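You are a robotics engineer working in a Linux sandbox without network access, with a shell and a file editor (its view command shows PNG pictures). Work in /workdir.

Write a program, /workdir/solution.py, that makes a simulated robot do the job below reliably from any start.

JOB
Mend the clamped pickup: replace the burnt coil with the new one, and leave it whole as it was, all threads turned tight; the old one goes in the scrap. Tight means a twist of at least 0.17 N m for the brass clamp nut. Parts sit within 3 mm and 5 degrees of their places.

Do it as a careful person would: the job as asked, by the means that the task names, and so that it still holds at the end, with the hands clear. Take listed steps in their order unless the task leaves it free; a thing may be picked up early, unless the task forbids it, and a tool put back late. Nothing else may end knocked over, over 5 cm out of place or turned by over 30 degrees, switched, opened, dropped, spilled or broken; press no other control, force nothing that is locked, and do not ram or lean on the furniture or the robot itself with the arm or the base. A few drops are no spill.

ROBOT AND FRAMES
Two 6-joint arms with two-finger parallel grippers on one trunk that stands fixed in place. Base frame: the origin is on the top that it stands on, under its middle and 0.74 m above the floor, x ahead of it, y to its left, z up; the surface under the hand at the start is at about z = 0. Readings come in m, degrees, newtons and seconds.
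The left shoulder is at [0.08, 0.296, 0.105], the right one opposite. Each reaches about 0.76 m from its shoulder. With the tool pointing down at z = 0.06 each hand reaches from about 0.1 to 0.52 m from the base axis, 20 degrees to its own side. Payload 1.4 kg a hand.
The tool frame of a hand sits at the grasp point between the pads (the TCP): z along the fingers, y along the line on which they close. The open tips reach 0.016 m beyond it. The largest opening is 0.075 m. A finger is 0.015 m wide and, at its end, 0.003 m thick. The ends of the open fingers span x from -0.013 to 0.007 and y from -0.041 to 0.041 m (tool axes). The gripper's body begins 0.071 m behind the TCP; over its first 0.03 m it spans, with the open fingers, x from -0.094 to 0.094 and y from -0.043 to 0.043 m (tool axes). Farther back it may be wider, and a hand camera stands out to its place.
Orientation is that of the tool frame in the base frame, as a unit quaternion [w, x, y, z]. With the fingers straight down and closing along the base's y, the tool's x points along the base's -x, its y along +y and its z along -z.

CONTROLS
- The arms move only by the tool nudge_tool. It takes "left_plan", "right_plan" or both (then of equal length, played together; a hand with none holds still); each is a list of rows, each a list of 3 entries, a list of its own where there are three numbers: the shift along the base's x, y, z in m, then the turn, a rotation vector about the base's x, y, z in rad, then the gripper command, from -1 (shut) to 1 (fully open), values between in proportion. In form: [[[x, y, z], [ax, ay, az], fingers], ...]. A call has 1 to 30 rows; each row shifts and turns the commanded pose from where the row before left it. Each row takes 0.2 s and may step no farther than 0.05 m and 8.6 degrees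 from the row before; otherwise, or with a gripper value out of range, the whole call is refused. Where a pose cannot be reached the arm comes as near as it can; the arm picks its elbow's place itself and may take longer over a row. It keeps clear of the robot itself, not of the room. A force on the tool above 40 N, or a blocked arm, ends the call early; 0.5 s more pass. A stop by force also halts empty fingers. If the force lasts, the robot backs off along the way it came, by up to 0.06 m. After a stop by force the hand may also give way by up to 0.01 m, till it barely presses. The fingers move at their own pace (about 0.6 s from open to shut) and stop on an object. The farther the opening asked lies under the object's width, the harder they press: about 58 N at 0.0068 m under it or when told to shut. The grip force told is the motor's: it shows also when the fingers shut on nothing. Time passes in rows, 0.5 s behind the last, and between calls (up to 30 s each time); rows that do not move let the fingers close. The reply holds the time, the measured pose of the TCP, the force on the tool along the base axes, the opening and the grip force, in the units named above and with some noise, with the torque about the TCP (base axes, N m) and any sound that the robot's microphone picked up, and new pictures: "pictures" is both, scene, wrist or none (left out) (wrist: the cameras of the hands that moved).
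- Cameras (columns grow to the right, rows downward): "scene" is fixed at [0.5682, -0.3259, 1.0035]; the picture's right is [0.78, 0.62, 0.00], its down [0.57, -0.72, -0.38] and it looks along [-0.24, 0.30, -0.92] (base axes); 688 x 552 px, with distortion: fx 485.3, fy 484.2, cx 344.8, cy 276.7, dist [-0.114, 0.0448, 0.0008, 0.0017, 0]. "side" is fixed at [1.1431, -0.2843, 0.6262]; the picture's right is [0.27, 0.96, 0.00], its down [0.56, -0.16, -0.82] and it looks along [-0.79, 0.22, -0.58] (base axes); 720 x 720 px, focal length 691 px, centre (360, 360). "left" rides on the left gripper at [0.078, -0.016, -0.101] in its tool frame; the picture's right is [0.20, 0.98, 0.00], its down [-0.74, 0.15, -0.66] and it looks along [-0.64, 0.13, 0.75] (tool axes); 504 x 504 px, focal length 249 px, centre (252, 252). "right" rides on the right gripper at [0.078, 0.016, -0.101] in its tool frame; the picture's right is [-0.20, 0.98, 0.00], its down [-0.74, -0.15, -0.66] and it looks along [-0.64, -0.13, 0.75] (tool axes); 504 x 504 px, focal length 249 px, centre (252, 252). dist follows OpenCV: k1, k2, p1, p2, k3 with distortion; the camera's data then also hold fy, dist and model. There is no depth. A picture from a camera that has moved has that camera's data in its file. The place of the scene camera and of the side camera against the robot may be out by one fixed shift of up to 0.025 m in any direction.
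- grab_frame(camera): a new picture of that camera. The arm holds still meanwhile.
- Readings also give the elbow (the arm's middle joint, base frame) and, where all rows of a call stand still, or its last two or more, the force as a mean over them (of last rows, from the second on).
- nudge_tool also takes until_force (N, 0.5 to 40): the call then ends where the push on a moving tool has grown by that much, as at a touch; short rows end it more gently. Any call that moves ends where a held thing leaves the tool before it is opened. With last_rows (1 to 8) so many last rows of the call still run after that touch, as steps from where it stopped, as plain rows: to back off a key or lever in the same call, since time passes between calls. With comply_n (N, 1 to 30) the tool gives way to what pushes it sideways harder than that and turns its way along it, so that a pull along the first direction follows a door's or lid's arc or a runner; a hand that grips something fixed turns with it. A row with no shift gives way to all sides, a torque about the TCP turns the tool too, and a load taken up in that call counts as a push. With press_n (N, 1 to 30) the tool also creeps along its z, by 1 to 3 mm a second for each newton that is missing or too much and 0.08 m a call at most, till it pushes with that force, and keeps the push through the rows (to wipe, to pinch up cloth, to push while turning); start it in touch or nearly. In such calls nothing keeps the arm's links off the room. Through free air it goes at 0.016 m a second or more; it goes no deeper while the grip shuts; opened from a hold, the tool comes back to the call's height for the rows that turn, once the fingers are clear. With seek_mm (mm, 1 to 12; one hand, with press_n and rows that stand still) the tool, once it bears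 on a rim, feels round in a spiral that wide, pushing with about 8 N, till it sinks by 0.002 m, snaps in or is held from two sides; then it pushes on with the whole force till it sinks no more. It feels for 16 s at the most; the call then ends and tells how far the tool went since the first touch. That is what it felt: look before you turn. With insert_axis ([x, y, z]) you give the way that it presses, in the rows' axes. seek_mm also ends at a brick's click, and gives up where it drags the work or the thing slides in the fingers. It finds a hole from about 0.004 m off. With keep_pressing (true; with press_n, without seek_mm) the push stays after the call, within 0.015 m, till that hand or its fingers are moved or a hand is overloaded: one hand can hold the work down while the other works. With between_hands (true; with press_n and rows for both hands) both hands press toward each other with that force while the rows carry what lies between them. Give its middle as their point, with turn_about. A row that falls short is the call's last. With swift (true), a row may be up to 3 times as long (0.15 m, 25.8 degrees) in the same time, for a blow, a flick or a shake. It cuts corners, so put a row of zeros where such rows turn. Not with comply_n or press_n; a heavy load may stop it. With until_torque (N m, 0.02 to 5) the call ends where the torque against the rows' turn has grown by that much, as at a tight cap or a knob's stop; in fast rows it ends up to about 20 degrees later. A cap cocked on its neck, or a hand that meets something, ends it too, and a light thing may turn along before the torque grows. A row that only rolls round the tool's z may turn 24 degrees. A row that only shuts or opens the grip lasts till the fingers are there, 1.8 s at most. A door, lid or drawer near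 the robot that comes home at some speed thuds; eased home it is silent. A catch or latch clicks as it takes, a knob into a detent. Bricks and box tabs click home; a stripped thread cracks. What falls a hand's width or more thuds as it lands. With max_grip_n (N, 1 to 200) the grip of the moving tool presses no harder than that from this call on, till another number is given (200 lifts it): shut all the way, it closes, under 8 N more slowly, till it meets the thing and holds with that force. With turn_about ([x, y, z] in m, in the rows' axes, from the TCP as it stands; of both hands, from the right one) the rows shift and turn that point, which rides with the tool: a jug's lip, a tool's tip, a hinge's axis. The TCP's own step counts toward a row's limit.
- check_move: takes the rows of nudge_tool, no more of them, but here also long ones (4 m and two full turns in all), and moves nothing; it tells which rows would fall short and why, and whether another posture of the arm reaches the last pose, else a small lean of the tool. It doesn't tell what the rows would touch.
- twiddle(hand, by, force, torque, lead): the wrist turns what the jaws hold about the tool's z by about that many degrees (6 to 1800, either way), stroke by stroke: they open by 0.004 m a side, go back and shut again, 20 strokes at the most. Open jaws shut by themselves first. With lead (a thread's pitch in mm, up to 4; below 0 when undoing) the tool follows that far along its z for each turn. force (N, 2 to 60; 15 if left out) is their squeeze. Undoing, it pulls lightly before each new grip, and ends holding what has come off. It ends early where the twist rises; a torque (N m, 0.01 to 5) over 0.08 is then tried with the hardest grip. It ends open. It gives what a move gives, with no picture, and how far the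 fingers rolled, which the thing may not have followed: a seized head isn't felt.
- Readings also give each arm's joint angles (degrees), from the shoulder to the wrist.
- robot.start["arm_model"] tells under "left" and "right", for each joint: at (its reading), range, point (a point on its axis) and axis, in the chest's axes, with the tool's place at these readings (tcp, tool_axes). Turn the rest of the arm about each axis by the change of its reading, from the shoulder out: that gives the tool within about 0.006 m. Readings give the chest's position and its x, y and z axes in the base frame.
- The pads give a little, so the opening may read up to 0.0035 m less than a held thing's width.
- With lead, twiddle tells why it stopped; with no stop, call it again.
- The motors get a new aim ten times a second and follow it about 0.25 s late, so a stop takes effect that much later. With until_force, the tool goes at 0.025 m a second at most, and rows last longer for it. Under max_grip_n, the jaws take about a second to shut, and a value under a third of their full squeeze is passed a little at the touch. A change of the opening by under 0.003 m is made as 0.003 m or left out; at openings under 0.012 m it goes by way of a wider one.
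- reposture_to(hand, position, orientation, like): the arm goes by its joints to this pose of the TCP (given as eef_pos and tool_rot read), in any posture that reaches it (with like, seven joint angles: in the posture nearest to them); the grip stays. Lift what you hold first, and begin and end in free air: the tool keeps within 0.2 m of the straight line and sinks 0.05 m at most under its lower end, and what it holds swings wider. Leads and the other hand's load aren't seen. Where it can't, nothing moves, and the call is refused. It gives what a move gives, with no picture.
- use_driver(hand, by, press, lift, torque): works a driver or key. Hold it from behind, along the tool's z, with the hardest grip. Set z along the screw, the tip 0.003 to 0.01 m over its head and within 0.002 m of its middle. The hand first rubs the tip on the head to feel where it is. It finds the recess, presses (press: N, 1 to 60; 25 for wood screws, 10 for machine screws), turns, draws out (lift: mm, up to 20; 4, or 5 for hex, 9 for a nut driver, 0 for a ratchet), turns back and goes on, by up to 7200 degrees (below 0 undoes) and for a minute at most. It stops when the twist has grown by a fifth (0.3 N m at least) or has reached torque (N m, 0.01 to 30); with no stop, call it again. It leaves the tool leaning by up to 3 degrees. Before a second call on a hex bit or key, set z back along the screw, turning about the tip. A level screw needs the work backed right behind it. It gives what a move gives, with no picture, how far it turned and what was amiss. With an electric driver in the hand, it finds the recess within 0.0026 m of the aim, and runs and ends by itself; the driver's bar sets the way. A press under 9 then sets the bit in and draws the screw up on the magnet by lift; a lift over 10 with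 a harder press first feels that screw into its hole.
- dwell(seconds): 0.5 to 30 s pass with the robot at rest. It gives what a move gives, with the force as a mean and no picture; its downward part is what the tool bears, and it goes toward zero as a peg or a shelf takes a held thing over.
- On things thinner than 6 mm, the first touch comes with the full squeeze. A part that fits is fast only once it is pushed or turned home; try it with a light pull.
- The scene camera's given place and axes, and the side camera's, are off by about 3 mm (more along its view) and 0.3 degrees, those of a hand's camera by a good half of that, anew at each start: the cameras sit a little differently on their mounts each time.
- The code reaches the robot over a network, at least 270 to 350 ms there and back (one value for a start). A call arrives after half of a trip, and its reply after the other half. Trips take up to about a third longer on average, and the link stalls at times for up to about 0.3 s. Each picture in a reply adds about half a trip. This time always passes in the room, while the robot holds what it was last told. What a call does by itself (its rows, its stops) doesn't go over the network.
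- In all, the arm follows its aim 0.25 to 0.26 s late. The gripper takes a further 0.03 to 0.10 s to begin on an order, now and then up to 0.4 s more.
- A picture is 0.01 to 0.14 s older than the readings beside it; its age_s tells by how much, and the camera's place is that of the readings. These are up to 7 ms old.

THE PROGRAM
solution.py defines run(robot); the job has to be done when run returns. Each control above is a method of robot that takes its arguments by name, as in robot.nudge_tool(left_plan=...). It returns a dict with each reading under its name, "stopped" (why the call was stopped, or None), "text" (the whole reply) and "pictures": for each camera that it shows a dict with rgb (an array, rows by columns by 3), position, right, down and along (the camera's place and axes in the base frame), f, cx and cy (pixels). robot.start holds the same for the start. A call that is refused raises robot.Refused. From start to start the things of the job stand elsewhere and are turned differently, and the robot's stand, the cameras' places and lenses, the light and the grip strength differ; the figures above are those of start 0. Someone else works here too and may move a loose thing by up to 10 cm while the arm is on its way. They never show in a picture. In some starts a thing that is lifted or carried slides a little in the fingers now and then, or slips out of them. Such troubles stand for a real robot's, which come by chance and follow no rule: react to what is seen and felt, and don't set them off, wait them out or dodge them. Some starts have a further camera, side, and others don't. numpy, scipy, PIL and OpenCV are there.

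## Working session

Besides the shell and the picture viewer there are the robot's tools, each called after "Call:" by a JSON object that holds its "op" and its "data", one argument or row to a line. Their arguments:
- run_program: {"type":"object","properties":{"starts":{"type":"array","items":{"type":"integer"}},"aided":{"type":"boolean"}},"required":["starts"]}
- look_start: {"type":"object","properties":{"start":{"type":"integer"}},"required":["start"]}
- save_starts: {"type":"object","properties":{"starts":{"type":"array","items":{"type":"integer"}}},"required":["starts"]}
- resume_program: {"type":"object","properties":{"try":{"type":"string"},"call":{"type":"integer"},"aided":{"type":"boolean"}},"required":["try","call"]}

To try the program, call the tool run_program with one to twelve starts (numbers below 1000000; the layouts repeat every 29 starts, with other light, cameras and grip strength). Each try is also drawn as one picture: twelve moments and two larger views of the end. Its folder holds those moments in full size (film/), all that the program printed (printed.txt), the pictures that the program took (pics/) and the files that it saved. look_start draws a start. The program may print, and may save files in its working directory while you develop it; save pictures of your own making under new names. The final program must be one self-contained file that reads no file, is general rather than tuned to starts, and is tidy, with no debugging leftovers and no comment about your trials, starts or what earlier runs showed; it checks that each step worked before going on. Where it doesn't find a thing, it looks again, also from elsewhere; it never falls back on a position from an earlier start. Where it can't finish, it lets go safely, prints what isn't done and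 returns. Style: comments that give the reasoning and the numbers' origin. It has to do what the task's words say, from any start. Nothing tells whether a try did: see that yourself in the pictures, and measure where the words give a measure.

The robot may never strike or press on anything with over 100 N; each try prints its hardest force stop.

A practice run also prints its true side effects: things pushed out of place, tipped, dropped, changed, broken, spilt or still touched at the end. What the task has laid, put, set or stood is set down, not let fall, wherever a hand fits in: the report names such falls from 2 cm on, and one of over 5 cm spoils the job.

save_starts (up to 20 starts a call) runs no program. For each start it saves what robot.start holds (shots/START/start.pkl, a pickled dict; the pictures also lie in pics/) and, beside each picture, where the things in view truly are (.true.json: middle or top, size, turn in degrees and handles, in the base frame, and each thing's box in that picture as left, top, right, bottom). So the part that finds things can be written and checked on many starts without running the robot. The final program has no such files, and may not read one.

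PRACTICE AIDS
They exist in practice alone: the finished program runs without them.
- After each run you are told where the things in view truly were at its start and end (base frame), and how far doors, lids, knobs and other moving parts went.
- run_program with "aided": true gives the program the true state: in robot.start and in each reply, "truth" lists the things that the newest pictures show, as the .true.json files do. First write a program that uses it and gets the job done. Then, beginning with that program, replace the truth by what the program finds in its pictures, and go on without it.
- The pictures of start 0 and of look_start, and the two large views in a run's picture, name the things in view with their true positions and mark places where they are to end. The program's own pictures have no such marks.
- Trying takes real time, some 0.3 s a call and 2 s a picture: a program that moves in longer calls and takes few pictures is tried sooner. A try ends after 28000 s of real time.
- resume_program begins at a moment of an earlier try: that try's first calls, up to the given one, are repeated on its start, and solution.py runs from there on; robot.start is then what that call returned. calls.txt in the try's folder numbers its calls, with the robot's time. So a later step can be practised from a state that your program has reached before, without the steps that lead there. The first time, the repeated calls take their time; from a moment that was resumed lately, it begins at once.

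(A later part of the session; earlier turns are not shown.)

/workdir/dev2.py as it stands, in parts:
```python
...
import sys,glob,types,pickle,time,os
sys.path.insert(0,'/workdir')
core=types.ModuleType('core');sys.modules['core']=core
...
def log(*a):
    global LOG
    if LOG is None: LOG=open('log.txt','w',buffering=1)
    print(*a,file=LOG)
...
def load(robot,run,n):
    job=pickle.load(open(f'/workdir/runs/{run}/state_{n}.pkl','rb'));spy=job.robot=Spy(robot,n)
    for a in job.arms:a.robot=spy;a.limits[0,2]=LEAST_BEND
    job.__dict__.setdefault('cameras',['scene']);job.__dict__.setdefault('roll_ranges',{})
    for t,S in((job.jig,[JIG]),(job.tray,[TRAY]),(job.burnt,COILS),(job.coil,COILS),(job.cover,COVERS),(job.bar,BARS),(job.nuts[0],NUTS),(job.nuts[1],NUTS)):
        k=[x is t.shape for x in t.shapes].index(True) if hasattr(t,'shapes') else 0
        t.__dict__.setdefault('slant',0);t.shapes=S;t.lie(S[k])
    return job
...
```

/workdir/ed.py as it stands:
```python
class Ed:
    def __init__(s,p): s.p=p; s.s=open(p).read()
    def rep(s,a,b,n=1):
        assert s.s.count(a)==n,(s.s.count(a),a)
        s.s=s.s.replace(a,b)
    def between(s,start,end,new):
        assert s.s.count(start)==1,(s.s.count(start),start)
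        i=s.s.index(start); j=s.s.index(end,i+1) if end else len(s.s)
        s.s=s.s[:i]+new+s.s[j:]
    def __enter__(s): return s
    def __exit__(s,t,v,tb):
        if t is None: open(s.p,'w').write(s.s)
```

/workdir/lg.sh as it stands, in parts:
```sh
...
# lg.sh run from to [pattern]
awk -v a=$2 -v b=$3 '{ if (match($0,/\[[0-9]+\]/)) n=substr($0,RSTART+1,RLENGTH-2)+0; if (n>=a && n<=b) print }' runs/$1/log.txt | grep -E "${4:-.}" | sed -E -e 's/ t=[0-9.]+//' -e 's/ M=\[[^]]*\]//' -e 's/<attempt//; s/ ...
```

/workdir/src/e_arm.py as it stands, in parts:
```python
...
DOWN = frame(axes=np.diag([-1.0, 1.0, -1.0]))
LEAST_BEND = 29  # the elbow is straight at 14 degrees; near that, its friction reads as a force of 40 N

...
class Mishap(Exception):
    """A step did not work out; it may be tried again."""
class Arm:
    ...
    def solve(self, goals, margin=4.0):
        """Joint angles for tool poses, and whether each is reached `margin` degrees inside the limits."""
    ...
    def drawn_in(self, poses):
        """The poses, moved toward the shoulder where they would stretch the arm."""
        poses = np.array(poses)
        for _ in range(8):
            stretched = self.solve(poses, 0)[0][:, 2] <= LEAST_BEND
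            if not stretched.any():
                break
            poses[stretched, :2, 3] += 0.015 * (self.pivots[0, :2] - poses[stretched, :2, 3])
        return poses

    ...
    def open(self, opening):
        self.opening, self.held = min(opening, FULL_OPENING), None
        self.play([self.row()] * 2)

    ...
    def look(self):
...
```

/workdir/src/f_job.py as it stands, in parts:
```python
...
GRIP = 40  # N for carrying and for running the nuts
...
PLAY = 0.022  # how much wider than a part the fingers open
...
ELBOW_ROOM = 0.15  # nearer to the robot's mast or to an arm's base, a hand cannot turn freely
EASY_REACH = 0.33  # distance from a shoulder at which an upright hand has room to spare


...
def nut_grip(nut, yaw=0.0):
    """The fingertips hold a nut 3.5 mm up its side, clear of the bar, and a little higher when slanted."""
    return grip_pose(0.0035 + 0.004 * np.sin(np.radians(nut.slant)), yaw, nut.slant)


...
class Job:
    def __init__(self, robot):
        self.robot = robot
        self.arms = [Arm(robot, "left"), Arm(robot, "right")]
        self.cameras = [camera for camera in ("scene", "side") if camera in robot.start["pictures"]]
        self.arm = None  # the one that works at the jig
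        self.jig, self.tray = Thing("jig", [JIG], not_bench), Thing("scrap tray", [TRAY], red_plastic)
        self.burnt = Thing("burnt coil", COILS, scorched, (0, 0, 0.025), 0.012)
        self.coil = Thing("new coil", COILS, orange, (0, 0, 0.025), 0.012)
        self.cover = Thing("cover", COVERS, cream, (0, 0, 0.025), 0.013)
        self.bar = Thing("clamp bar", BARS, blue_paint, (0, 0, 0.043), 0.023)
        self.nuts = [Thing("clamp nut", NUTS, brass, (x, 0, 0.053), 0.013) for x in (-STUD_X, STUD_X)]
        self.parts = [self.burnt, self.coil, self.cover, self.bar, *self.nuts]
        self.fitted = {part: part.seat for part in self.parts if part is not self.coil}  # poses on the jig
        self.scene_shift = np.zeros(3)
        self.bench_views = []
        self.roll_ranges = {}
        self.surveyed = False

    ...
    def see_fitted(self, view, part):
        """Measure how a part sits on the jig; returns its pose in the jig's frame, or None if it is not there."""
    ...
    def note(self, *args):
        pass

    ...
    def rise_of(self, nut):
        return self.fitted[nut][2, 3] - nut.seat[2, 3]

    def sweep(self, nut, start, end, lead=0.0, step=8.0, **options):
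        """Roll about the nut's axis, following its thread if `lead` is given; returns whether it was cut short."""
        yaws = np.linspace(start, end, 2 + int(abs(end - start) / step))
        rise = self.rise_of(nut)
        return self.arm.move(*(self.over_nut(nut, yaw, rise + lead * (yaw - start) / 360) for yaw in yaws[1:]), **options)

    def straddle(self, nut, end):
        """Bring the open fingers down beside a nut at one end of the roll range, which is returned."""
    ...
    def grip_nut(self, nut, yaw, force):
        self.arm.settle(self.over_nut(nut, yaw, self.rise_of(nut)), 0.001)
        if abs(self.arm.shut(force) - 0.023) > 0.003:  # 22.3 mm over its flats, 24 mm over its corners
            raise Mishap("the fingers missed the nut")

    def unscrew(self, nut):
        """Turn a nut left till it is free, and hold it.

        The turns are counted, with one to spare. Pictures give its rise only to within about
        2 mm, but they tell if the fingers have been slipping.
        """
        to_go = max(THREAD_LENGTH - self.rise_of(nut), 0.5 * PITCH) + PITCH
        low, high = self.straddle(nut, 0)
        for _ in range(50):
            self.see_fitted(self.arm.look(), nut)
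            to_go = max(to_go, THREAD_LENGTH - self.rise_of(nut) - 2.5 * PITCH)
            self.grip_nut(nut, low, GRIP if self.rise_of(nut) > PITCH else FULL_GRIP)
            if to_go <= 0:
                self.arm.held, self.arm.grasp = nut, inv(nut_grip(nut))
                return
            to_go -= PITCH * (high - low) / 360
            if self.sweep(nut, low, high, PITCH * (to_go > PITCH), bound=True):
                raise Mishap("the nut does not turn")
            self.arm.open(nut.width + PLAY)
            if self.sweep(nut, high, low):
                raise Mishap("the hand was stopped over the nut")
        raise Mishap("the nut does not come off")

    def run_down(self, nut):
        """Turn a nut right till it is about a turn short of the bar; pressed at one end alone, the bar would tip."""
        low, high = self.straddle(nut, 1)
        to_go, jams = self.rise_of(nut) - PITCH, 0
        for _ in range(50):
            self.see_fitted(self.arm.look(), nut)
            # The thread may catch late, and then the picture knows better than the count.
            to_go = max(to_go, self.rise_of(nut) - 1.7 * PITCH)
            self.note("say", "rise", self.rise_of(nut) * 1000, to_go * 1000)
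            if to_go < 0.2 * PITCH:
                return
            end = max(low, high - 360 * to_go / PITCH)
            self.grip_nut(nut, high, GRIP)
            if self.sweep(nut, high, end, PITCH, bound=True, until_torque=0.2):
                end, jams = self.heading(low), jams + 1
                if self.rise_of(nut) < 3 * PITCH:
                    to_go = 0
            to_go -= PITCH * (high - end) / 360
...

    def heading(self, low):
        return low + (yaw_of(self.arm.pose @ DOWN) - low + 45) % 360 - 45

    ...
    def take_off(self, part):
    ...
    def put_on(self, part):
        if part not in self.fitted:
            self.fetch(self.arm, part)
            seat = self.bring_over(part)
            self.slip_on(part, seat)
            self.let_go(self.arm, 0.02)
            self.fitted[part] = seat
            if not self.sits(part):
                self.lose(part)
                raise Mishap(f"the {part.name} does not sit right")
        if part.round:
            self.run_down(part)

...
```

```bash
cd /workdir && cat > /tmp/e4.py <<'EOF'
import sys;sys.path.insert(0,'/workdir')
from ed import Ed
with Ed('src/f_job.py') as e:
    e.rep('''        self.roll_ranges = {}
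''','''        self.turns = dict.fromkeys(self.nuts, 0.0)  # how far each nut has been counted off the bar
        self.roll_ranges = {}
''')
    e.between('    def unscrew(self, nut):','    def heading(self, low):','''    def unscrew(self, nut):
        """Turn a nut left till it is free, and hold it.

        The turns are counted, with one to spare. Pictures give its rise only to within about
        2 mm, but they tell if the fingers have been slipping.
        """
        turns, free = self.turns, THREAD_LENGTH / PITCH
        turns[nut] = min(turns[nut], free - 0.5)
        low, high = self.straddle(nut, 0)
        for _ in range(100):
            self.see_fitted(self.arm.look(), nut)
            turns[nut] = min(turns[nut], self.rise_of(nut) / PITCH + 4)
            self.grip_nut(nut, low, GRIP if turns[nut] > 1 else FULL_GRIP)
            if turns[nut] >= free + 1:
                self.arm.held, self.arm.grasp = nut, inv(nut_grip(nut))
                return
            if self.sweep(nut, low, high, PITCH * (turns[nut] < free - 0.5), bound=True):
                raise Mishap("the nut does not turn")
            turns[nut] += (high - low) / 360
            self.arm.open(nut.width + PLAY)
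            if self.sweep(nut, high, low):
                raise Mishap("the hand was stopped over the nut")
        raise Mishap("the nut does not come off")

    def run_down(self, nut):
        """Turn a nut right till it is about a turn short of the bar; pressed at one end alone, the bar would tip."""
        turns, jams = self.turns, 0
        low, high = self.straddle(nut, 1)
        for _ in range(100):
            self.see_fitted(self.arm.look(), nut)
            # The thread may catch late, and then the picture knows better than the count.
            turns[nut] = max(turns[nut], self.rise_of(nut) / PITCH - 1)
            self.note("say", "rise", self.rise_of(nut) * 1000, turns[nut])
            if turns[nut] < 1.1:
                return
            end = max(low, high - 360 * (turns[nut] - 1))
            self.grip_nut(nut, high, GRIP)
            if self.sweep(nut, high, end, PITCH, bound=True, until_torque=0.2):
                end, jams = self.heading(low), jams + 1
                if turns[nut] < 2.5:
                    turns[nut] = 1
            turns[nut] -= (high - end) / 360
            self.arm.open(nut.width + PLAY)
            if self.sweep(nut, end, high):
                raise Mishap("the hand was stopped over the nut")
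            if jams > 4:
                break
        self.take_off(nut)  # a nut that binds is started afresh, not forced
        raise Mishap("the nut does not run down its thread")

''')
    e.rep('''            self.fitted[part] = seat
            if not self.sits''','''            self.fitted[part] = seat
            if part.round:
                self.turns[part] = THREAD_LENGTH / PITCH
            if not self.sits''')
with Ed('dev2.py') as e:
    e.rep("job.__dict__.setdefault('roll_ranges',{})","job.__dict__.setdefault('roll_ranges',{});job.__dict__.setdefault('turns',dict.fromkeys(job.nuts,0.0))")
EOF
python3 /tmp/e4.py; cat > tq.sh <<'EOF'
#!/bin/bash
grep -E "<draw_up|rise" runs/$1/log.txt | grep -v "straddle\|grip_nut" | sed -E 's/^\[([0-9]+)\] (.....).* F=(\[.*\]) M=\[(.*), (.*), (.*)\] w=([0-9.]+) j7=([-0-9.]+).*/\1 \2 Mz=\6 w=\7 j=\8/' | awk '/rise/{r=$2;next}{split($3,a,"=");split($5,b,"=");k=substr($2,1,1); if(k=="o"){ if(n>1) printf "r%.1f %s\n",r,s; s="";n=0} else if(k=="s"){s=s" "a[2];n++} else if(k=="t") s=s"("a[2]")"}'
EOF
chmod +x tq.sh; for s in 161 136 139; do echo $s; ./tq.sh 033_start$s | cut -c1-260; done
```

```text
161
r0.0  0.04 0.18 0.24 0.24 0.22 0.26 0.25 0.27 0.32(0.28)(0.24)(0.3) 0.39(0.37)(0.35)(0.28) 0.35(0.38)(0.32)(0.27) 0.36(0.35)(0.24)(0.28) 0.42(0.43)(0.4)(0.39)
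r0.0  -0.07 0.12 0.12 0.18 0.13 0.22 0.21 0.16 0.25 0.19 0.18 0.19 0.16 0.21 0.21 0.23 0.2
r0.0  0.03 0.39(0.4)(0.47)(0.41)
r0.0  -0.21 0.23 0.24 0.23 0.34(0.21)(0.19)(0.2) 0.28 0.35(0.25)(0.24)(0.2) 0.27 0.34(0.25)(0.19)(0.18) 0.35(0.27)(0.24)(0.18) 0.38(0.29)(0.23)(0.2) 0.41(0.28)(0.27)(0.18) 0.43(0.33)(0.29)(0.22) 0.45(0.34)(0.31)(0.32) 0.29 0.42(0.26)(0.29)(0.28) 0.55(0.42)(0.3
r0.0  0.12 0.42(0.36)(0.35)(0.36)
136
r0.2  -0.05 0.13 0.21 0.23 0.2 0.23 0.26 0.18 0.02 0.0 0.03 0.2 0.3(0.16)(0.15)(0.15) 0.32(0.21)(0.22)(0.18) 0.26 0.31(0.29)(0.23)(0.19) 0.27 0.38(0.27)(0.21)(0.17) 0.33(0.25)(0.23)(0.22) 0.38(0.3)(0.29)(0.23) 0.4(0.34)(0.29)(0.27) 0.33(0.3)(0.29)(0.23) 0.4(0.
r0.0  0.0 0.37(0.32)(0.33)(0.29) 0.52(0.45)(0.39)(0.29)
r1.3  0.13 0.43(0.44)(0.42)(0.38)
r1.5  0.14 0.38(0.5)(0.45)(0.44)
r1.4  0.14 0.51(0.48)(0.49)(0.43)
r0.0  -0.07 0.09 0.16 0.18 0.14 0.17 0.15 0.18 0.22 0.15 0.21
r0.4  0.08 0.49(0.52)(0.46)(0.42)
r0.0  -0.04 0.13 -0.03 0.0 0.14 0.17 0.21 0.19 0.18 0.21 0.16 0.21 0.26 0.17 0.22 0.24 0.19 0.23 0.24 0.19 0.24 0.42(0.39)(0.43)(0.37)
r0.0  0.08 0.5(0.44)(0.44)(0.38)
139
r0.3  -0.02 0.13 0.13 0.21 0.15 0.03 0.0 -0.07 0.09 0.16 0.22 0.25 0.25 0.21 0.25 0.26 0.3(0.25)(0.24)(0.23) 0.24 0.32(0.25)(0.22)(0.21) 0.34(0.26)(0.26)(0.23) 0.31(0.28)(0.27)(0.2) 0.34(0.3)(0.24)(0.25) 0.36(0.29)(0.26)(0.23) 0.42(0.33)(0.28)(0.29) 0.39(0.3)(
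r0.1  0.06 0.39(0.33)(0.31)(0.28) 0.52(0.44)(0.43)(0.34)
r0.1  0.1 0.37(0.36)(0.35)(0.36)
r0.2  0.13 0.46(0.49)(0.39)(0.41)
r0.3  0.08 0.53(0.47)(0.45)(0.46)
r0.1  0.09 0.53(0.46)(0.44)(0.43)
r0.1  0.13 0.46(0.43)(0.39)(0.38)
r0.0  -0.05 0.09 0.23 0.19 0.2 0.23 0.18 0.21 0.21 0.25 0.21 0.4(0.41)(0.42)(0.42)
r0.0  0.1 0.47(0.42)(0.34)(0.38)
```

Call:
{"op": "run_program", "data": {
  "starts": [154,190,165,168,145,146,147,148]
}}

```text
start 154: the program ran to its end; ended at 1949 s after 1064 calls; force stops 0; side effects: none; picture: runs/034_start154/film.png
truly, at the start (base frame, m): potting jig middle [0.192, 0.206, 0.033], turned -78.0 degrees; magnet plate middle [0.192, 0.206, 0.028], turned -78.0 degrees; new coil middle [0.167, -0.127, 0.016], turned 126.0 degrees; cream pickup cover middle [0.192, 0.206, 0.034], turned -78.0 degrees; blue clamp bar middle [0.192, 0.206, 0.048], turned -78.0 degrees; brass clamp nut middle [0.179, 0.267, 0.059], turned -78.0 degrees; brass clamp nut middle [0.205, 0.146, 0.059], turned -78.0 degrees; scrap top [0.39, -0.318, 0.004], turned -70.0 degrees; scrap tray middle [0.39, -0.318, 0.013], turned -70.0 degrees; pickup leaflet middle [0.57, 0.03, 0.133], turned -79.0 degrees; coil board middle [0.239, -0.05, 0.005], turned -86.0 degrees; blue cloth middle [0.316, 0.593, 0.019], its own corners [[0.266, 0.58, 0.001], [0.328, 0.505, 0.001], [0.335, 0.526, 0.063], [0.356, 0.731, 0.001]], 24% lying open
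truly, at the end (base frame, m): potting jig middle [0.2, 0.21, 0.033], turned -85.0 degrees; magnet plate middle [0.2, 0.211, 0.028], turned -85.0 degrees; new coil middle [0.2, 0.211, 0.031], turned 95.0 degrees; cream pickup cover middle [0.201, 0.21, 0.034], turned -85.0 degrees; blue clamp bar middle [0.201, 0.209, 0.047], turned -85.0 degrees; brass clamp nut middle [0.194, 0.272, 0.058], turned -116.0 degrees; brass clamp nut middle [0.206, 0.148, 0.058], turned -27.0 degrees; burnt coil middle [0.391, -0.318, 0.011], turned 116.0 degrees; scrap top [0.39, -0.318, 0.004], turned -70.0 degrees; scrap tray middle [0.39, -0.318, 0.013], turned -70.0 degrees; pickup leaflet middle [0.57, 0.03, 0.133], turned -79.0 degrees; coil board middle [0.239, -0.05, 0.005], turned -86.0 degrees; blue cloth middle [0.316, 0.593, 0.019], its own corners [[0.266, 0.58, 0.001], [0.328, 0.505, 0.001], [0.335, 0.526, 0.063], [0.356, 0.731, 0.001]], 24% lying open
done

start 190: the program ran to its end; ended at 2000 s after 1203 calls; force stops 0; side effects: none; picture: runs/034_start190/film.png
truly, at the start (base frame, m): potting jig middle [0.219, 0.247, 0.033], turned -38.0 degrees; magnet plate middle [0.219, 0.247, 0.028], turned -38.0 degrees; new coil middle [0.229, 0.036, 0.016], turned 35.0 degrees; cream pickup cover middle [0.219, 0.247, 0.034], turned -38.0 degrees; blue clamp bar middle [0.219, 0.247, 0.048], turned -38.0 degrees; brass clamp nut middle [0.17, 0.285, 0.059], turned -38.0 degrees; brass clamp nut middle [0.268, 0.208, 0.059], turned -38.0 degrees; scrap top [0.273, -0.234, 0.004], turned -83.0 degrees; pickup leaflet middle [0.563, 0.205, 0.133], turned -84.0 degrees; scrap tray middle [0.273, -0.234, 0.013], turned -83.0 degrees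; coil board middle [0.243, 0.0, 0.005], turned -90.0 degrees; blue cloth middle [0.316, 0.693, 0.019], its own corners [[0.266, 0.68, 0.001], [0.328, 0.605, 0.001], [0.335, 0.626, 0.063], [0.356, 0.831, 0.001]], 24% lying open
truly, at the end (base frame, m): potting jig middle [0.223, 0.256, 0.033], turned -46.0 degrees; magnet plate middle [0.224, 0.257, 0.028], turned -46.0 degrees; new coil middle [0.224, 0.257, 0.031], turned -46.0 degrees; cream pickup cover middle [0.224, 0.256, 0.034], turned -46.0 degrees; blue clamp bar middle [0.225, 0.256, 0.047], turned -46.0 degrees; brass clamp nut middle [0.18, 0.301, 0.058], turned 33.0 degrees; brass clamp nut middle [0.266, 0.211, 0.058], turned 1.0 degrees; burnt coil middle [0.281, -0.231, 0.011], turned 95.0 degrees; scrap top [0.281, -0.234, 0.004], turned -84.0 degrees; scrap tray middle [0.281, -0.234, 0.013], turned -84.0 degrees; pickup leaflet middle [0.563, 0.205, 0.133], turned -84.0 degrees; coil board middle [0.243, 0.0, 0.005], turned -90.0 degrees; blue cloth middle [0.316, 0.693, 0.019], its own corners [[0.266, 0.68, 0.001], [0.328, 0.605, 0.001], [0.335, 0.626, 0.063], [0.356, 0.831, 0.001]], 24% lying open
Trying again: the burnt coil slipped out of the fingers.
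done

start 165: the program ran to its end; ended at 1985 s after 1059 calls; force stops 0; side effects: none; picture: runs/034_start165/film.png
truly, at the start (base frame, m): potting jig middle [0.175, 0.21, 0.033], turned -84.0 degrees; magnet plate middle [0.175, 0.21, 0.028], turned -84.0 degrees; new coil middle [0.277, 0.145, 0.007], turned 4.0 degrees; cream pickup cover middle [0.175, 0.21, 0.034], turned -84.0 degrees; blue clamp bar middle [0.175, 0.21, 0.048], turned -84.0 degrees; brass clamp nut middle [0.169, 0.272, 0.059], turned -84.0 degrees; brass clamp nut middle [0.181, 0.149, 0.059], turned -84.0 degrees; scrap top [0.376, -0.296, 0.004], turned -90.0 degrees; scrap tray middle [0.376, -0.296, 0.013], turned -90.0 degrees; pickup leaflet middle [0.626, 0.151, 0.133], turned -97.0 degrees; coil board middle [0.302, -0.042, 0.005], turned -93.0 degrees; blue cloth middle [0.366, 0.643, 0.019], its own corners [[0.316, 0.63, 0.001], [0.378, 0.555, 0.001], [0.385, 0.576, 0.063], [0.406, 0.781, 0.001]], 24% lying open
truly, at the end (base frame, m): potting jig middle [0.178, 0.212, 0.033], turned -87.0 degrees; magnet plate middle [0.179, 0.212, 0.028], turned -87.0 degrees; cream pickup cover middle [0.18, 0.213, 0.034], turned -87.0 degrees; blue clamp bar middle [0.179, 0.212, 0.047], turned -87.0 degrees; brass clamp nut middle [0.175, 0.274, 0.058], turned -45.0 degrees; brass clamp nut middle [0.181, 0.15, 0.058], turned -20.0 degrees; burnt coil middle [0.381, -0.289, 0.011], turned -102.0 degrees; scrap top [0.378, -0.296, 0.004], turned -90.0 degrees; scrap tray middle [0.378, -0.296, 0.013], turned -90.0 degrees; pickup leaflet middle [0.626, 0.151, 0.133], turned -97.0 degrees; coil board middle [0.303, -0.042, 0.005], turned -93.0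 degrees; blue cloth middle [0.366, 0.643, 0.019], its own corners [[0.316, 0.63, 0.001], [0.378, 0.555, 0.001], [0.385, 0.576, 0.063], [0.406, 0.781, 0.001]], 24% lying open
done

start 168: the program ran to its end; ended at 2049 s after 1216 calls; force stops 0; side effects: none; picture: runs/034_start168/film.png
truly, at the start (base frame, m): potting jig middle [0.175, 0.207, 0.033], turned -84.0 degrees; magnet plate middle [0.175, 0.207, 0.028], turned -84.0 degrees; new coil middle [0.122, 0.008, 0.016], turned 136.0 degrees; cream pickup cover middle [0.175, 0.207, 0.034], turned -84.0 degrees; blue clamp bar middle [0.175, 0.207, 0.048], turned -84.0 degrees; brass clamp nut middle [0.168, 0.269, 0.059], turned -84.0 degrees; brass clamp nut middle [0.182, 0.145, 0.059], turned -84.0 degrees; scrap top [0.275, -0.295, 0.004], turned -89.0 degrees; scrap tray middle [0.275, -0.295, 0.013], turned -89.0 degrees; pickup leaflet middle [0.526, 0.096, 0.133], turned -80.0 degrees; coil board middle [0.193, -0.032, 0.005], turned -87.0 degrees; blue cloth middle [0.266, 0.643, 0.019], its own corners [[0.216, 0.63, 0.001], [0.278, 0.555, 0.001], [0.285, 0.576, 0.063], [0.306, 0.781, 0.001]], 24% lying open
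truly, at the end (base frame, m): potting jig middle [0.184, 0.213, 0.033], turned -92.0 degrees; magnet plate middle [0.185, 0.213, 0.028], turned -92.0 degrees; new coil middle [0.184, 0.213, 0.031], turned 88.0 degrees; cream pickup cover middle [0.184, 0.213, 0.034], turned -93.0 degrees; blue clamp bar middle [0.185, 0.213, 0.047], turned -92.0 degrees; brass clamp nut middle [0.186, 0.274, 0.058], turned 134.0 degrees; brass clamp nut middle [0.181, 0.151, 0.058], turned -33.0 degrees; burnt coil middle [0.271, -0.303, 0.011], turned -75.0 degrees; scrap top [0.275, -0.295, 0.004], turned -89.0 degrees; scrap tray middle [0.275, -0.295, 0.013], turned -89.0 degrees; pickup leaflet middle [0.526, 0.096, 0.133], turned -80.0 degrees; coil board middle [0.193, -0.032, 0.005], turned -87.0 degrees; blue cloth middle [0.266, 0.643, 0.019], its own corners [[0.216, 0.63, 0.001], [0.278, 0.555, 0.001], [0.285, 0.576, 0.063], [0.306, 0.781, 0.001]], 24% lying open
done

start 145: the program ran to its end; ended at 2136 s after 1130 calls; force stops 0; side effects: none; picture: runs/034_start145/film.png
truly, at the start (base frame, m): potting jig middle [0.134, -0.131, 0.033], turned -43.0 degrees; magnet plate middle [0.134, -0.131, 0.028], turned -43.0 degrees; new coil middle [0.553, -0.064, 0.016], turned 44.0 degrees; cream pickup cover middle [0.134, -0.131, 0.034], turned -43.0 degrees; blue clamp bar middle [0.134, -0.131, 0.048], turned -43.0 degrees; brass clamp nut middle [0.089, -0.089, 0.059], turned -43.0 degrees; brass clamp nut middle [0.18, -0.173, 0.059], turned -43.0 degrees; scrap top [0.713, 0.106, 0.004], turned -20.0 degrees; pickup leaflet middle [0.381, 0.344, 0.133], turned -3.0 degrees; coil board middle [0.454, -0.003, 0.005], turned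 9.0 degrees; scrap tray middle [0.713, 0.106, 0.013], turned -20.0 degrees
truly, at the end (base frame, m): potting jig middle [0.133, -0.133, 0.033], turned -45.0 degrees; magnet plate middle [0.132, -0.132, 0.028], turned -45.0 degrees; new coil middle [0.132, -0.132, 0.031], turned 135.0 degrees; cream pickup cover middle [0.132, -0.133, 0.034], turned -45.0 degrees; blue clamp bar middle [0.133, -0.132, 0.047], turned -45.0 degrees; brass clamp nut middle [0.089, -0.088, 0.058], turned 21.0 degrees; brass clamp nut middle [0.176, -0.177, 0.058], turned -25.0 degrees; burnt coil middle [0.737, 0.104, 0.011], turned 74.0 degrees; scrap top [0.713, 0.106, 0.004], turned -20.0 degrees; pickup leaflet middle [0.381, 0.344, 0.133], turned -3.0 degrees; coil board middle [0.454, -0.003, 0.005], turned 9.0 degrees; scrap tray middle [0.713, 0.106, 0.013], turned -20.0 degrees
done

start 146: the program ran to its end; ended at 1713 s after 798 calls; force stops 0; side effects: none; picture: runs/034_start146/film.png
truly, at the start (base frame, m): potting jig middle [0.194, 0.048, 0.033], turned -51.0 degrees; magnet plate middle [0.194, 0.048, 0.028], turned -51.0 degrees; new coil middle [0.391, -0.051, 0.013], turned 60.0 degrees; cream pickup cover middle [0.194, 0.048, 0.034], turned -51.0 degrees; blue clamp bar middle [0.194, 0.048, 0.048], turned -51.0 degrees; brass clamp nut middle [0.155, 0.096, 0.059], turned -51.0 degrees; brass clamp nut middle [0.234, 0.0, 0.059], turned -51.0 degrees; scrap top [0.788, 0.058, 0.004], turned 19.0 degrees; pickup leaflet middle [0.367, 0.342, 0.133], turned -1.0 degrees; coil board middle [0.53, -0.005, 0.005], turned 0.0 degrees; scrap tray middle [0.788, 0.058, 0.013], turned 19.0 degrees
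truly, at the end (base frame, m): potting jig middle [0.194, 0.049, 0.033], turned -51.0 degrees; magnet plate middle [0.195, 0.048, 0.028], turned -51.0 degrees; new coil middle [0.194, 0.048, 0.031], turned -51.0 degrees; cream pickup cover middle [0.193, 0.048, 0.034], turned -51.0 degrees; blue clamp bar middle [0.195, 0.05, 0.047], turned -51.0 degrees; brass clamp nut middle [0.155, 0.097, 0.058], turned -95.0 degrees; brass clamp nut middle [0.233, 0.0, 0.058], turned -123.0 degrees; burnt coil middle [0.783, 0.049, 0.011], turned 71.0 degrees; scrap top [0.788, 0.058, 0.004], turned 19.0 degrees; pickup leaflet middle [0.367, 0.342, 0.133], turned -1.0 degrees; coil board middle [0.53, -0.005, 0.005], turned 0.0 degrees; scrap tray middle [0.788, 0.058, 0.013], turned 19.0 degrees
Trying again: the clamp bar slipped out of the fingers.
Trying again: the right hand was stopped on its way.
Trying again: the right hand was stopped on its way.
Trying again: the right hand was stopped on its way.
Trying again: the right hand was stopped on its way.
done

start 147: the program ran to its end; ended at 1570 s after 734 calls; force stops 0; side effects: none; picture: runs/034_start147/film.png
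truly, at the start (base frame, m): potting jig middle [0.302, 0.216, 0.033], turned -119.0 degrees; magnet plate middle [0.302, 0.216, 0.028], turned -119.0 degrees; new coil middle [0.243, 0.061, 0.016], turned 139.0 degrees; cream pickup cover middle [0.302, 0.216, 0.034], turned -119.0 degrees; blue clamp bar middle [0.302, 0.216, 0.048], turned -119.0 degrees; brass clamp nut middle [0.332, 0.27, 0.059], turned -119.0 degrees; brass clamp nut middle [0.272, 0.162, 0.059], turned -119.0 degrees; scrap top [0.369, -0.284, 0.004], turned -115.0 degrees; scrap tray middle [0.369, -0.284, 0.013], turned -115.0 degrees; pickup leaflet middle [0.609, 0.078, 0.133], turned -85.0 degrees; coil board middle [0.294, -0.022, 0.005], turned -89.0 degrees; blue cloth middle [0.366, 0.643, 0.019], its own corners [[0.316, 0.63, 0.001], [0.378, 0.555, 0.001], [0.385, 0.576, 0.063], [0.406, 0.781, 0.001]], 24% lying open
truly, at the end (base frame, m): potting jig middle [0.302, 0.216, 0.033], turned -119.0 degrees; magnet plate middle [0.303, 0.216, 0.028], turned -119.0 degrees; new coil middle [0.302, 0.216, 0.031], turned -120.0 degrees; cream pickup cover middle [0.302, 0.215, 0.034], turned -120.0 degrees; blue clamp bar middle [0.303, 0.215, 0.047], turned -119.0 degrees; brass clamp nut middle [0.332, 0.27, 0.058], turned -124.0 degrees; brass clamp nut middle [0.272, 0.162, 0.058], turned -92.0 degrees; burnt coil middle [0.364, -0.283, 0.011], turned -117.0 degrees; scrap top [0.365, -0.283, 0.004], turned -114.0 degrees; scrap tray middle [0.365, -0.283, 0.013], turned -114.0 degrees; pickup leaflet middle [0.609, 0.078, 0.133], turned -85.0 degrees; coil board middle [0.294, -0.022, 0.005], turned -89.0 degrees; blue cloth middle [0.366, 0.643, 0.019], its own corners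 [[0.316, 0.63, 0.001], [0.378, 0.555, 0.001], [0.385, 0.576, 0.063], [0.406, 0.781, 0.001]], 24% lying open
done

start 148: the program ran to its end; ended at 1709 s after 820 calls; force stops 0; side effects: none; picture: runs/034_start148/film.png
truly, at the start (base frame, m): potting jig middle [0.266, 0.361, 0.033], turned -109.0 degrees; magnet plate middle [0.266, 0.361, 0.028], turned -109.0 degrees; new coil middle [0.223, 0.071, 0.016], turned -89.0 degrees; cream pickup cover middle [0.266, 0.361, 0.034], turned -109.0 degrees; blue clamp bar middle [0.266, 0.361, 0.048], turned -109.0 degrees; brass clamp nut middle [0.286, 0.42, 0.059], turned -109.0 degrees; brass clamp nut middle [0.247, 0.302, 0.059], turned -109.0 degrees; scrap top [0.344, -0.291, 0.004], turned -108.0 degrees; scrap tray middle [0.344, -0.291, 0.013], turned -108.0 degrees; coil board middle [0.305, -0.043, 0.005], turned -88.0 degrees; pickup leaflet middle [0.646, 0.078, 0.133], turned -86.0 degrees; blue cloth middle [0.366, 0.643, 0.019], its own corners [[0.316, 0.63, 0.001], [0.378, 0.555, 0.001], [0.385, 0.576, 0.063], [0.406, 0.781, 0.001]], 24% lying open
truly, at the end (base frame, m): potting jig middle [0.267, 0.361, 0.033], turned -109.0 degrees; magnet plate middle [0.267, 0.361, 0.028], turned -108.0 degrees; cream pickup cover middle [0.267, 0.361, 0.034], turned -109.0 degrees; blue clamp bar middle [0.267, 0.36, 0.047], turned -109.0 degrees; brass clamp nut middle [0.287, 0.42, 0.058], turned -124.0 degrees; brass clamp nut middle [0.247, 0.302, 0.058], turned -116.0 degrees; burnt coil middle [0.346, -0.289, 0.011], turned -116.0 degrees; scrap top [0.344, -0.291, 0.004], turned -108.0 degrees; scrap tray middle [0.344, -0.291, 0.013], turned -108.0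 degrees; coil board middle [0.305, -0.043, 0.005], turned -88.0 degrees; pickup leaflet middle [0.646, 0.078, 0.133], turned -86.0 degrees; blue cloth middle [0.366, 0.643, 0.019], its own corners [[0.316, 0.63, 0.001], [0.378, 0.555, 0.001], [0.385, 0.576, 0.063], [0.406, 0.781, 0.001]], 24% lying open
Trying again: the burnt coil slipped out of the fingers.
done
```

```bash
cd /workdir && grep -n -B6 "MISHAP" runs/034_start146/log.txt | sed -E 's/ t=[0-9.]+//; s/ M=\[[^]]*\]//; s/  +/ /g' | cut -c1-260 | head -50; ls runs/034_start190/film | tail -4
```

```text
237-[212] settle<clasp<take l p=[194.5 59.2 80.3] F=[1.1, -0.4, 0.1] w=0.0436 j7=9.4 el=100.5
238- [213] see jig 0.96 at [206.1 51.5 -0.6] yaw 129.6 tilt 0.3
239-[214] settle<clasp<take l p=[192.9 56. 64.5] F=[0.4, 1.1, 1.2] w=0.0436 j7=9.8 el=103.2
240-[215] settle<clasp<take l p=[193.9 56.4 63.6] F=[0.4, 0.2, 1.5] w=0.0436 j7=9.8 el=103.4
241-[216] shut<clasp<take l p=[194. 55.9 63.2] F=[-0.3, 0.2, -0.2] w=0.0213 j7=9.6 el=103.2
242-[217] lift<take<take_off l p=[194.6 54.4 88.3] F=[1.3, -2.2, 1.5] w=0.0004 j7=9.5 el=98.2 stopped in row 7 (left hand): the held thing left the tool; the commanded pose is now the measured one
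243: MISHAP the clamp bar slipped out of the fingers
--
311- [295] held new coil 0.96 at [346. -15.6 29.5] yaw 60.0 tilt 0.1
312-[296] touch_down<park<fetch r p=[345.8 -17.4 20.1] F=[-0.6, -0.6, 0.5] w=0.0293 j7=-13.7 el=71.6 stopped in row 12 (right hand): the force on the tool changed by as much as was asked; the commanded pose now lies on the row's line, as far along as the tool 
313-[297] open<let_go<park r p=[346. -17.5 20.1] F=[-1.0, -1.0, 0.1] w=0.0524 j7=-13.7 el=71.6
314-[298] let_go<park<fetch r p=[346.3 -17.1 56.7] F=[0.3, 0.4, -1.5] w=0.0524 j7=-13.7 el=64.4
315- [299] see new coil 1.20 at [344.9 -14.9 3. ] yaw 60.0 tilt 0.3
316-[300] travel<send_home<make_way r p=[345.1 -18. 112.5] F=[-0.8, -0.2, -1.2] w=0.0524 j7=-13.8 el=51.1 right hand out of reach, approached as far as the arm can: row 2 (row 2: joint 4 at its end (1 is at the shoulder); short by 0.013 m and 0.0 degrees)
317: MISHAP the right hand was stopped on its way
318-[301] travel<send_home<make_way r p=[344.7 -18.2 115. ] F=[1.7, 0.5, -0.9] w=0.0524 j7=-13.8 el=50.6 right hand out of reach, approached as far as the arm can: row 1 (row 1: joint 4 at its end (1 is at the shoulder); short by 0.01 m and 0.0 degrees)
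319: MISHAP the right hand was stopped on its way
320-[302] travel<send_home<make_way r p=[343.3 -18.8 118.5] F=[4.5, 4.9, 2.1] w=0.0524 j7=-13.8 el=50.8 right hand out of reach, approached as far as the arm can: row 1 (row 1: joint 4 at its end (1 is at the shoulder); short by 0.007 m and 0.0 degrees)
321: MISHAP the right hand was stopped on its way
322-[303] travel<send_home<make_way r p=[343.4 -19.4 119.5] F=[-0.5, 0.1, -1.2] w=0.0524 j7=-13.8 el=50.6 right hand out of reach, approached as far as the arm can: row 1 (row 1: joint 4 at its end (1 is at the shoulder); short by 0.004 m and 0.0 degrees)
323: MISHAP the right hand was stopped on its way
08_1213s.png
09_1494s.png
10_1898s.png
11_2000s.png
```

View /workdir/runs/034_start190/film.png

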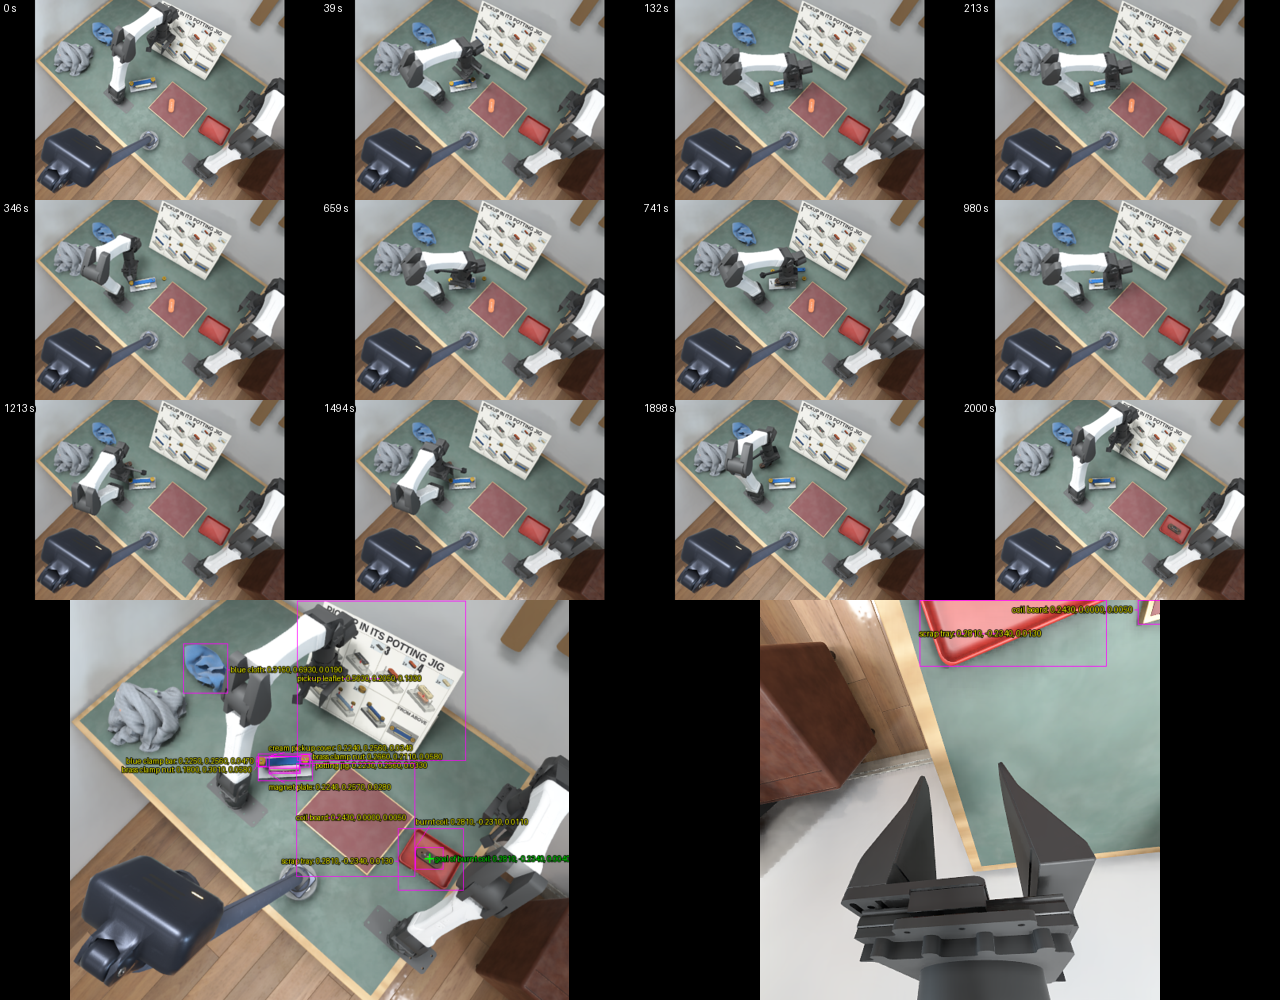

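```bash
cd /workdir && cat > /tmp/e5.py <<'EOF'
import sys;sys.path.insert(0,'/workdir')
from ed import Ed
with Ed('src/e_arm.py') as e:
    e.rep('''            stretched = self.solve(poses, 0)[0][:, 2] <= LEAST_BEND
''','''            stretched = ~self.solve(poses, 1)[1] & (norm(poses[:, :2, 3] - self.pivots[0, :2], axis=1) > EASY_REACH)
''')
    e.rep('''LEAST_BEND = 29''','''EASY_REACH = 0.33  # distance from a shoulder at which an upright hand has room to spare
LEAST_BEND = 29''')
with Ed('src/f_job.py') as e:
    e.rep('''EASY_REACH = 0.33  # distance from a shoulder at which an upright hand has room to spare
''','')
EOF
python3 /tmp/e5.py; for r in 033_start140 033_start125 034_start190; do grep -E "scrap|tray" runs/$r/log.txt | tail -12 | sed -E 's/ t=[0-9.]+//; s/ M=\[[^]]*\]//; s/<attempt//; s/stopped in row.*/STOP/; s/  +/ /g' | cut -c1-130 | grep -v "truth\|state\|area"; echo; done
```

```text
[1042] travel<scrap r p=[ 371.8 -340.5 39.8] F=[-0.4, -0.9, -0.1] w=0.0293 j7=-67.6 el=107.2
 [1043] see scrap tray 0.98 at [ 372.4 -338.7 -8.8] yaw 76.9 tilt 2.6
[1045] travel<scrap r p=[ 370.5 -340.3 53.2] F=[0.6, 0.3, 1.1] w=0.0293 j7=-67.8 el=105.4
 [1046] see scrap tray 0.99 at [ 371.1 -340.2 -7.8] yaw 77.1 tilt 3.1
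[1047] settle<scrap r p=[ 369.9 -340.1 38.1] F=[0.4, -0.5, 1.3] w=0.0293 j7=-68.0 el=107.9
[1048] touch_down<scrap r p=[ 370.8 -341.2 19.7] F=[-1.4, 1.1, 2.0] w=0.0293 j7=-68.3 el=110.4 STOP
[1049] touch_down<scrap r p=[ 370.7 -341.3 19.6] F=[-2.3, 1.0, 1.4] w=0.0293 j7=-68.3 el=110.5 STOP
[1050] touch_down<scrap r p=[ 370.7 -341.3 19.5] F=[-0.9, 0.7, 2.5] w=0.0293 j7=-68.3 el=110.5 STOP
[1051] open<let_go<scrap r p=[ 373.2 -342.4 20.3] F=[-1.0, 0.1, 3.0] w=0.0522 j7=-68.5 el=110.0
[1052] let_go<scrap r p=[ 371.2 -341.6 87.9] F=[-0.3, -0.4, -2.0] w=0.0522 j7=-68.4 el=98.7
 [1053] see scrap tray 0.66 at [ 369.1 -340. -8.8] yaw 76.4 tilt 2.3

[973] travel<scrap r p=[ 357. -323.7 94.6] F=[1.2, -0.1, 0.1] w=0.0294 j7=53.6 el=99.3
 [974] see scrap tray 1.04 at [ 394.6 -322.9 -4.8] yaw 110.4 tilt 0.9
[976] travel<scrap r p=[ 394. -320.1 58.3] F=[-0.3, 0.4, 0.4] w=0.0294 j7=54.2 el=95.9
 [977] see scrap tray 1.13 at [ 392. -320.7 -5.4] yaw 110.4 tilt 2.9
[978] settle<scrap r p=[ 393.4 -319.4 42.7] F=[0.1, 1.2, 1.0] w=0.0294 j7=54.2 el=98.3
[979] touch_down<scrap r p=[ 393.2 -319.2 20.2] F=[-2.4, 0.1, 0.7] w=0.0294 j7=54.2 el=101.7 STOP
[980] open<let_go<scrap r p=[ 390.8 -319.1 20.9] F=[-0.4, -0.6, 1.3] w=0.0522 j7=54.1 el=101.7
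[981] let_go<scrap r p=[ 394.5 -320.3 90.1] F=[-1.6, 0.8, -0.9] w=0.0522 j7=54.2 el=89.7
 [982] see scrap tray 1.19 at [ 396.5 -318.9 -6.1] yaw 110.7 tilt 2.9

[1190] travel<scrap r p=[ 228. -252.2 93.9] F=[0.3, 0.1, 1.0] w=0.0293 j7=-63.3 el=126.5
 [1191] see scrap tray 0.99 at [ 273.9 -218.6 -5.2] yaw 97.5 tilt 0.5
[1193] travel<scrap r p=[ 274.6 -222. 55.2] F=[-0.9, -0.2, 0.1] w=0.0293 j7=-65.9 el=124.9
 [1194] see scrap tray 1.17 at [ 273.2 -220.5 -4.7] yaw 98.8 tilt 1.7
[1195] settle<scrap r p=[ 274.7 -223.3 42.8] F=[0.3, -0.1, 0.7] w=0.0293 j7=-67.1 el=127.0
[1196] touch_down<scrap r p=[ 273.8 -223. 20.7] F=[0.4, -1.0, -0.8] w=0.0293 j7=-67.2 el=130.3 STOP
[1197] touch_down<scrap r p=[ 274.3 -224.2 20.4] F=[-2.0, -0.7, 1.1] w=0.0293 j7=-67.2 el=130.5 STOP
[1198] touch_down<scrap r p=[ 273.9 -224.5 20.2] F=[-2.9, -1.0, 1.8] w=0.0293 j7=-67.2 el=130.8 STOP
[1199] open<let_go<scrap r p=[ 272.2 -225.5 20.4] F=[-2.9, -0.2, 3.8] w=0.0522 j7=-67.1 el=130.8
[1200] let_go<scrap r p=[ 274.2 -223.6 88.3] F=[0.3, -1.1, -2.6] w=0.0522 j7=-67.1 el=118.8
 [1201] see scrap tray 1.17 at [ 279.4 -221.2 -4.7] yaw 98.2 tilt 2.8
```

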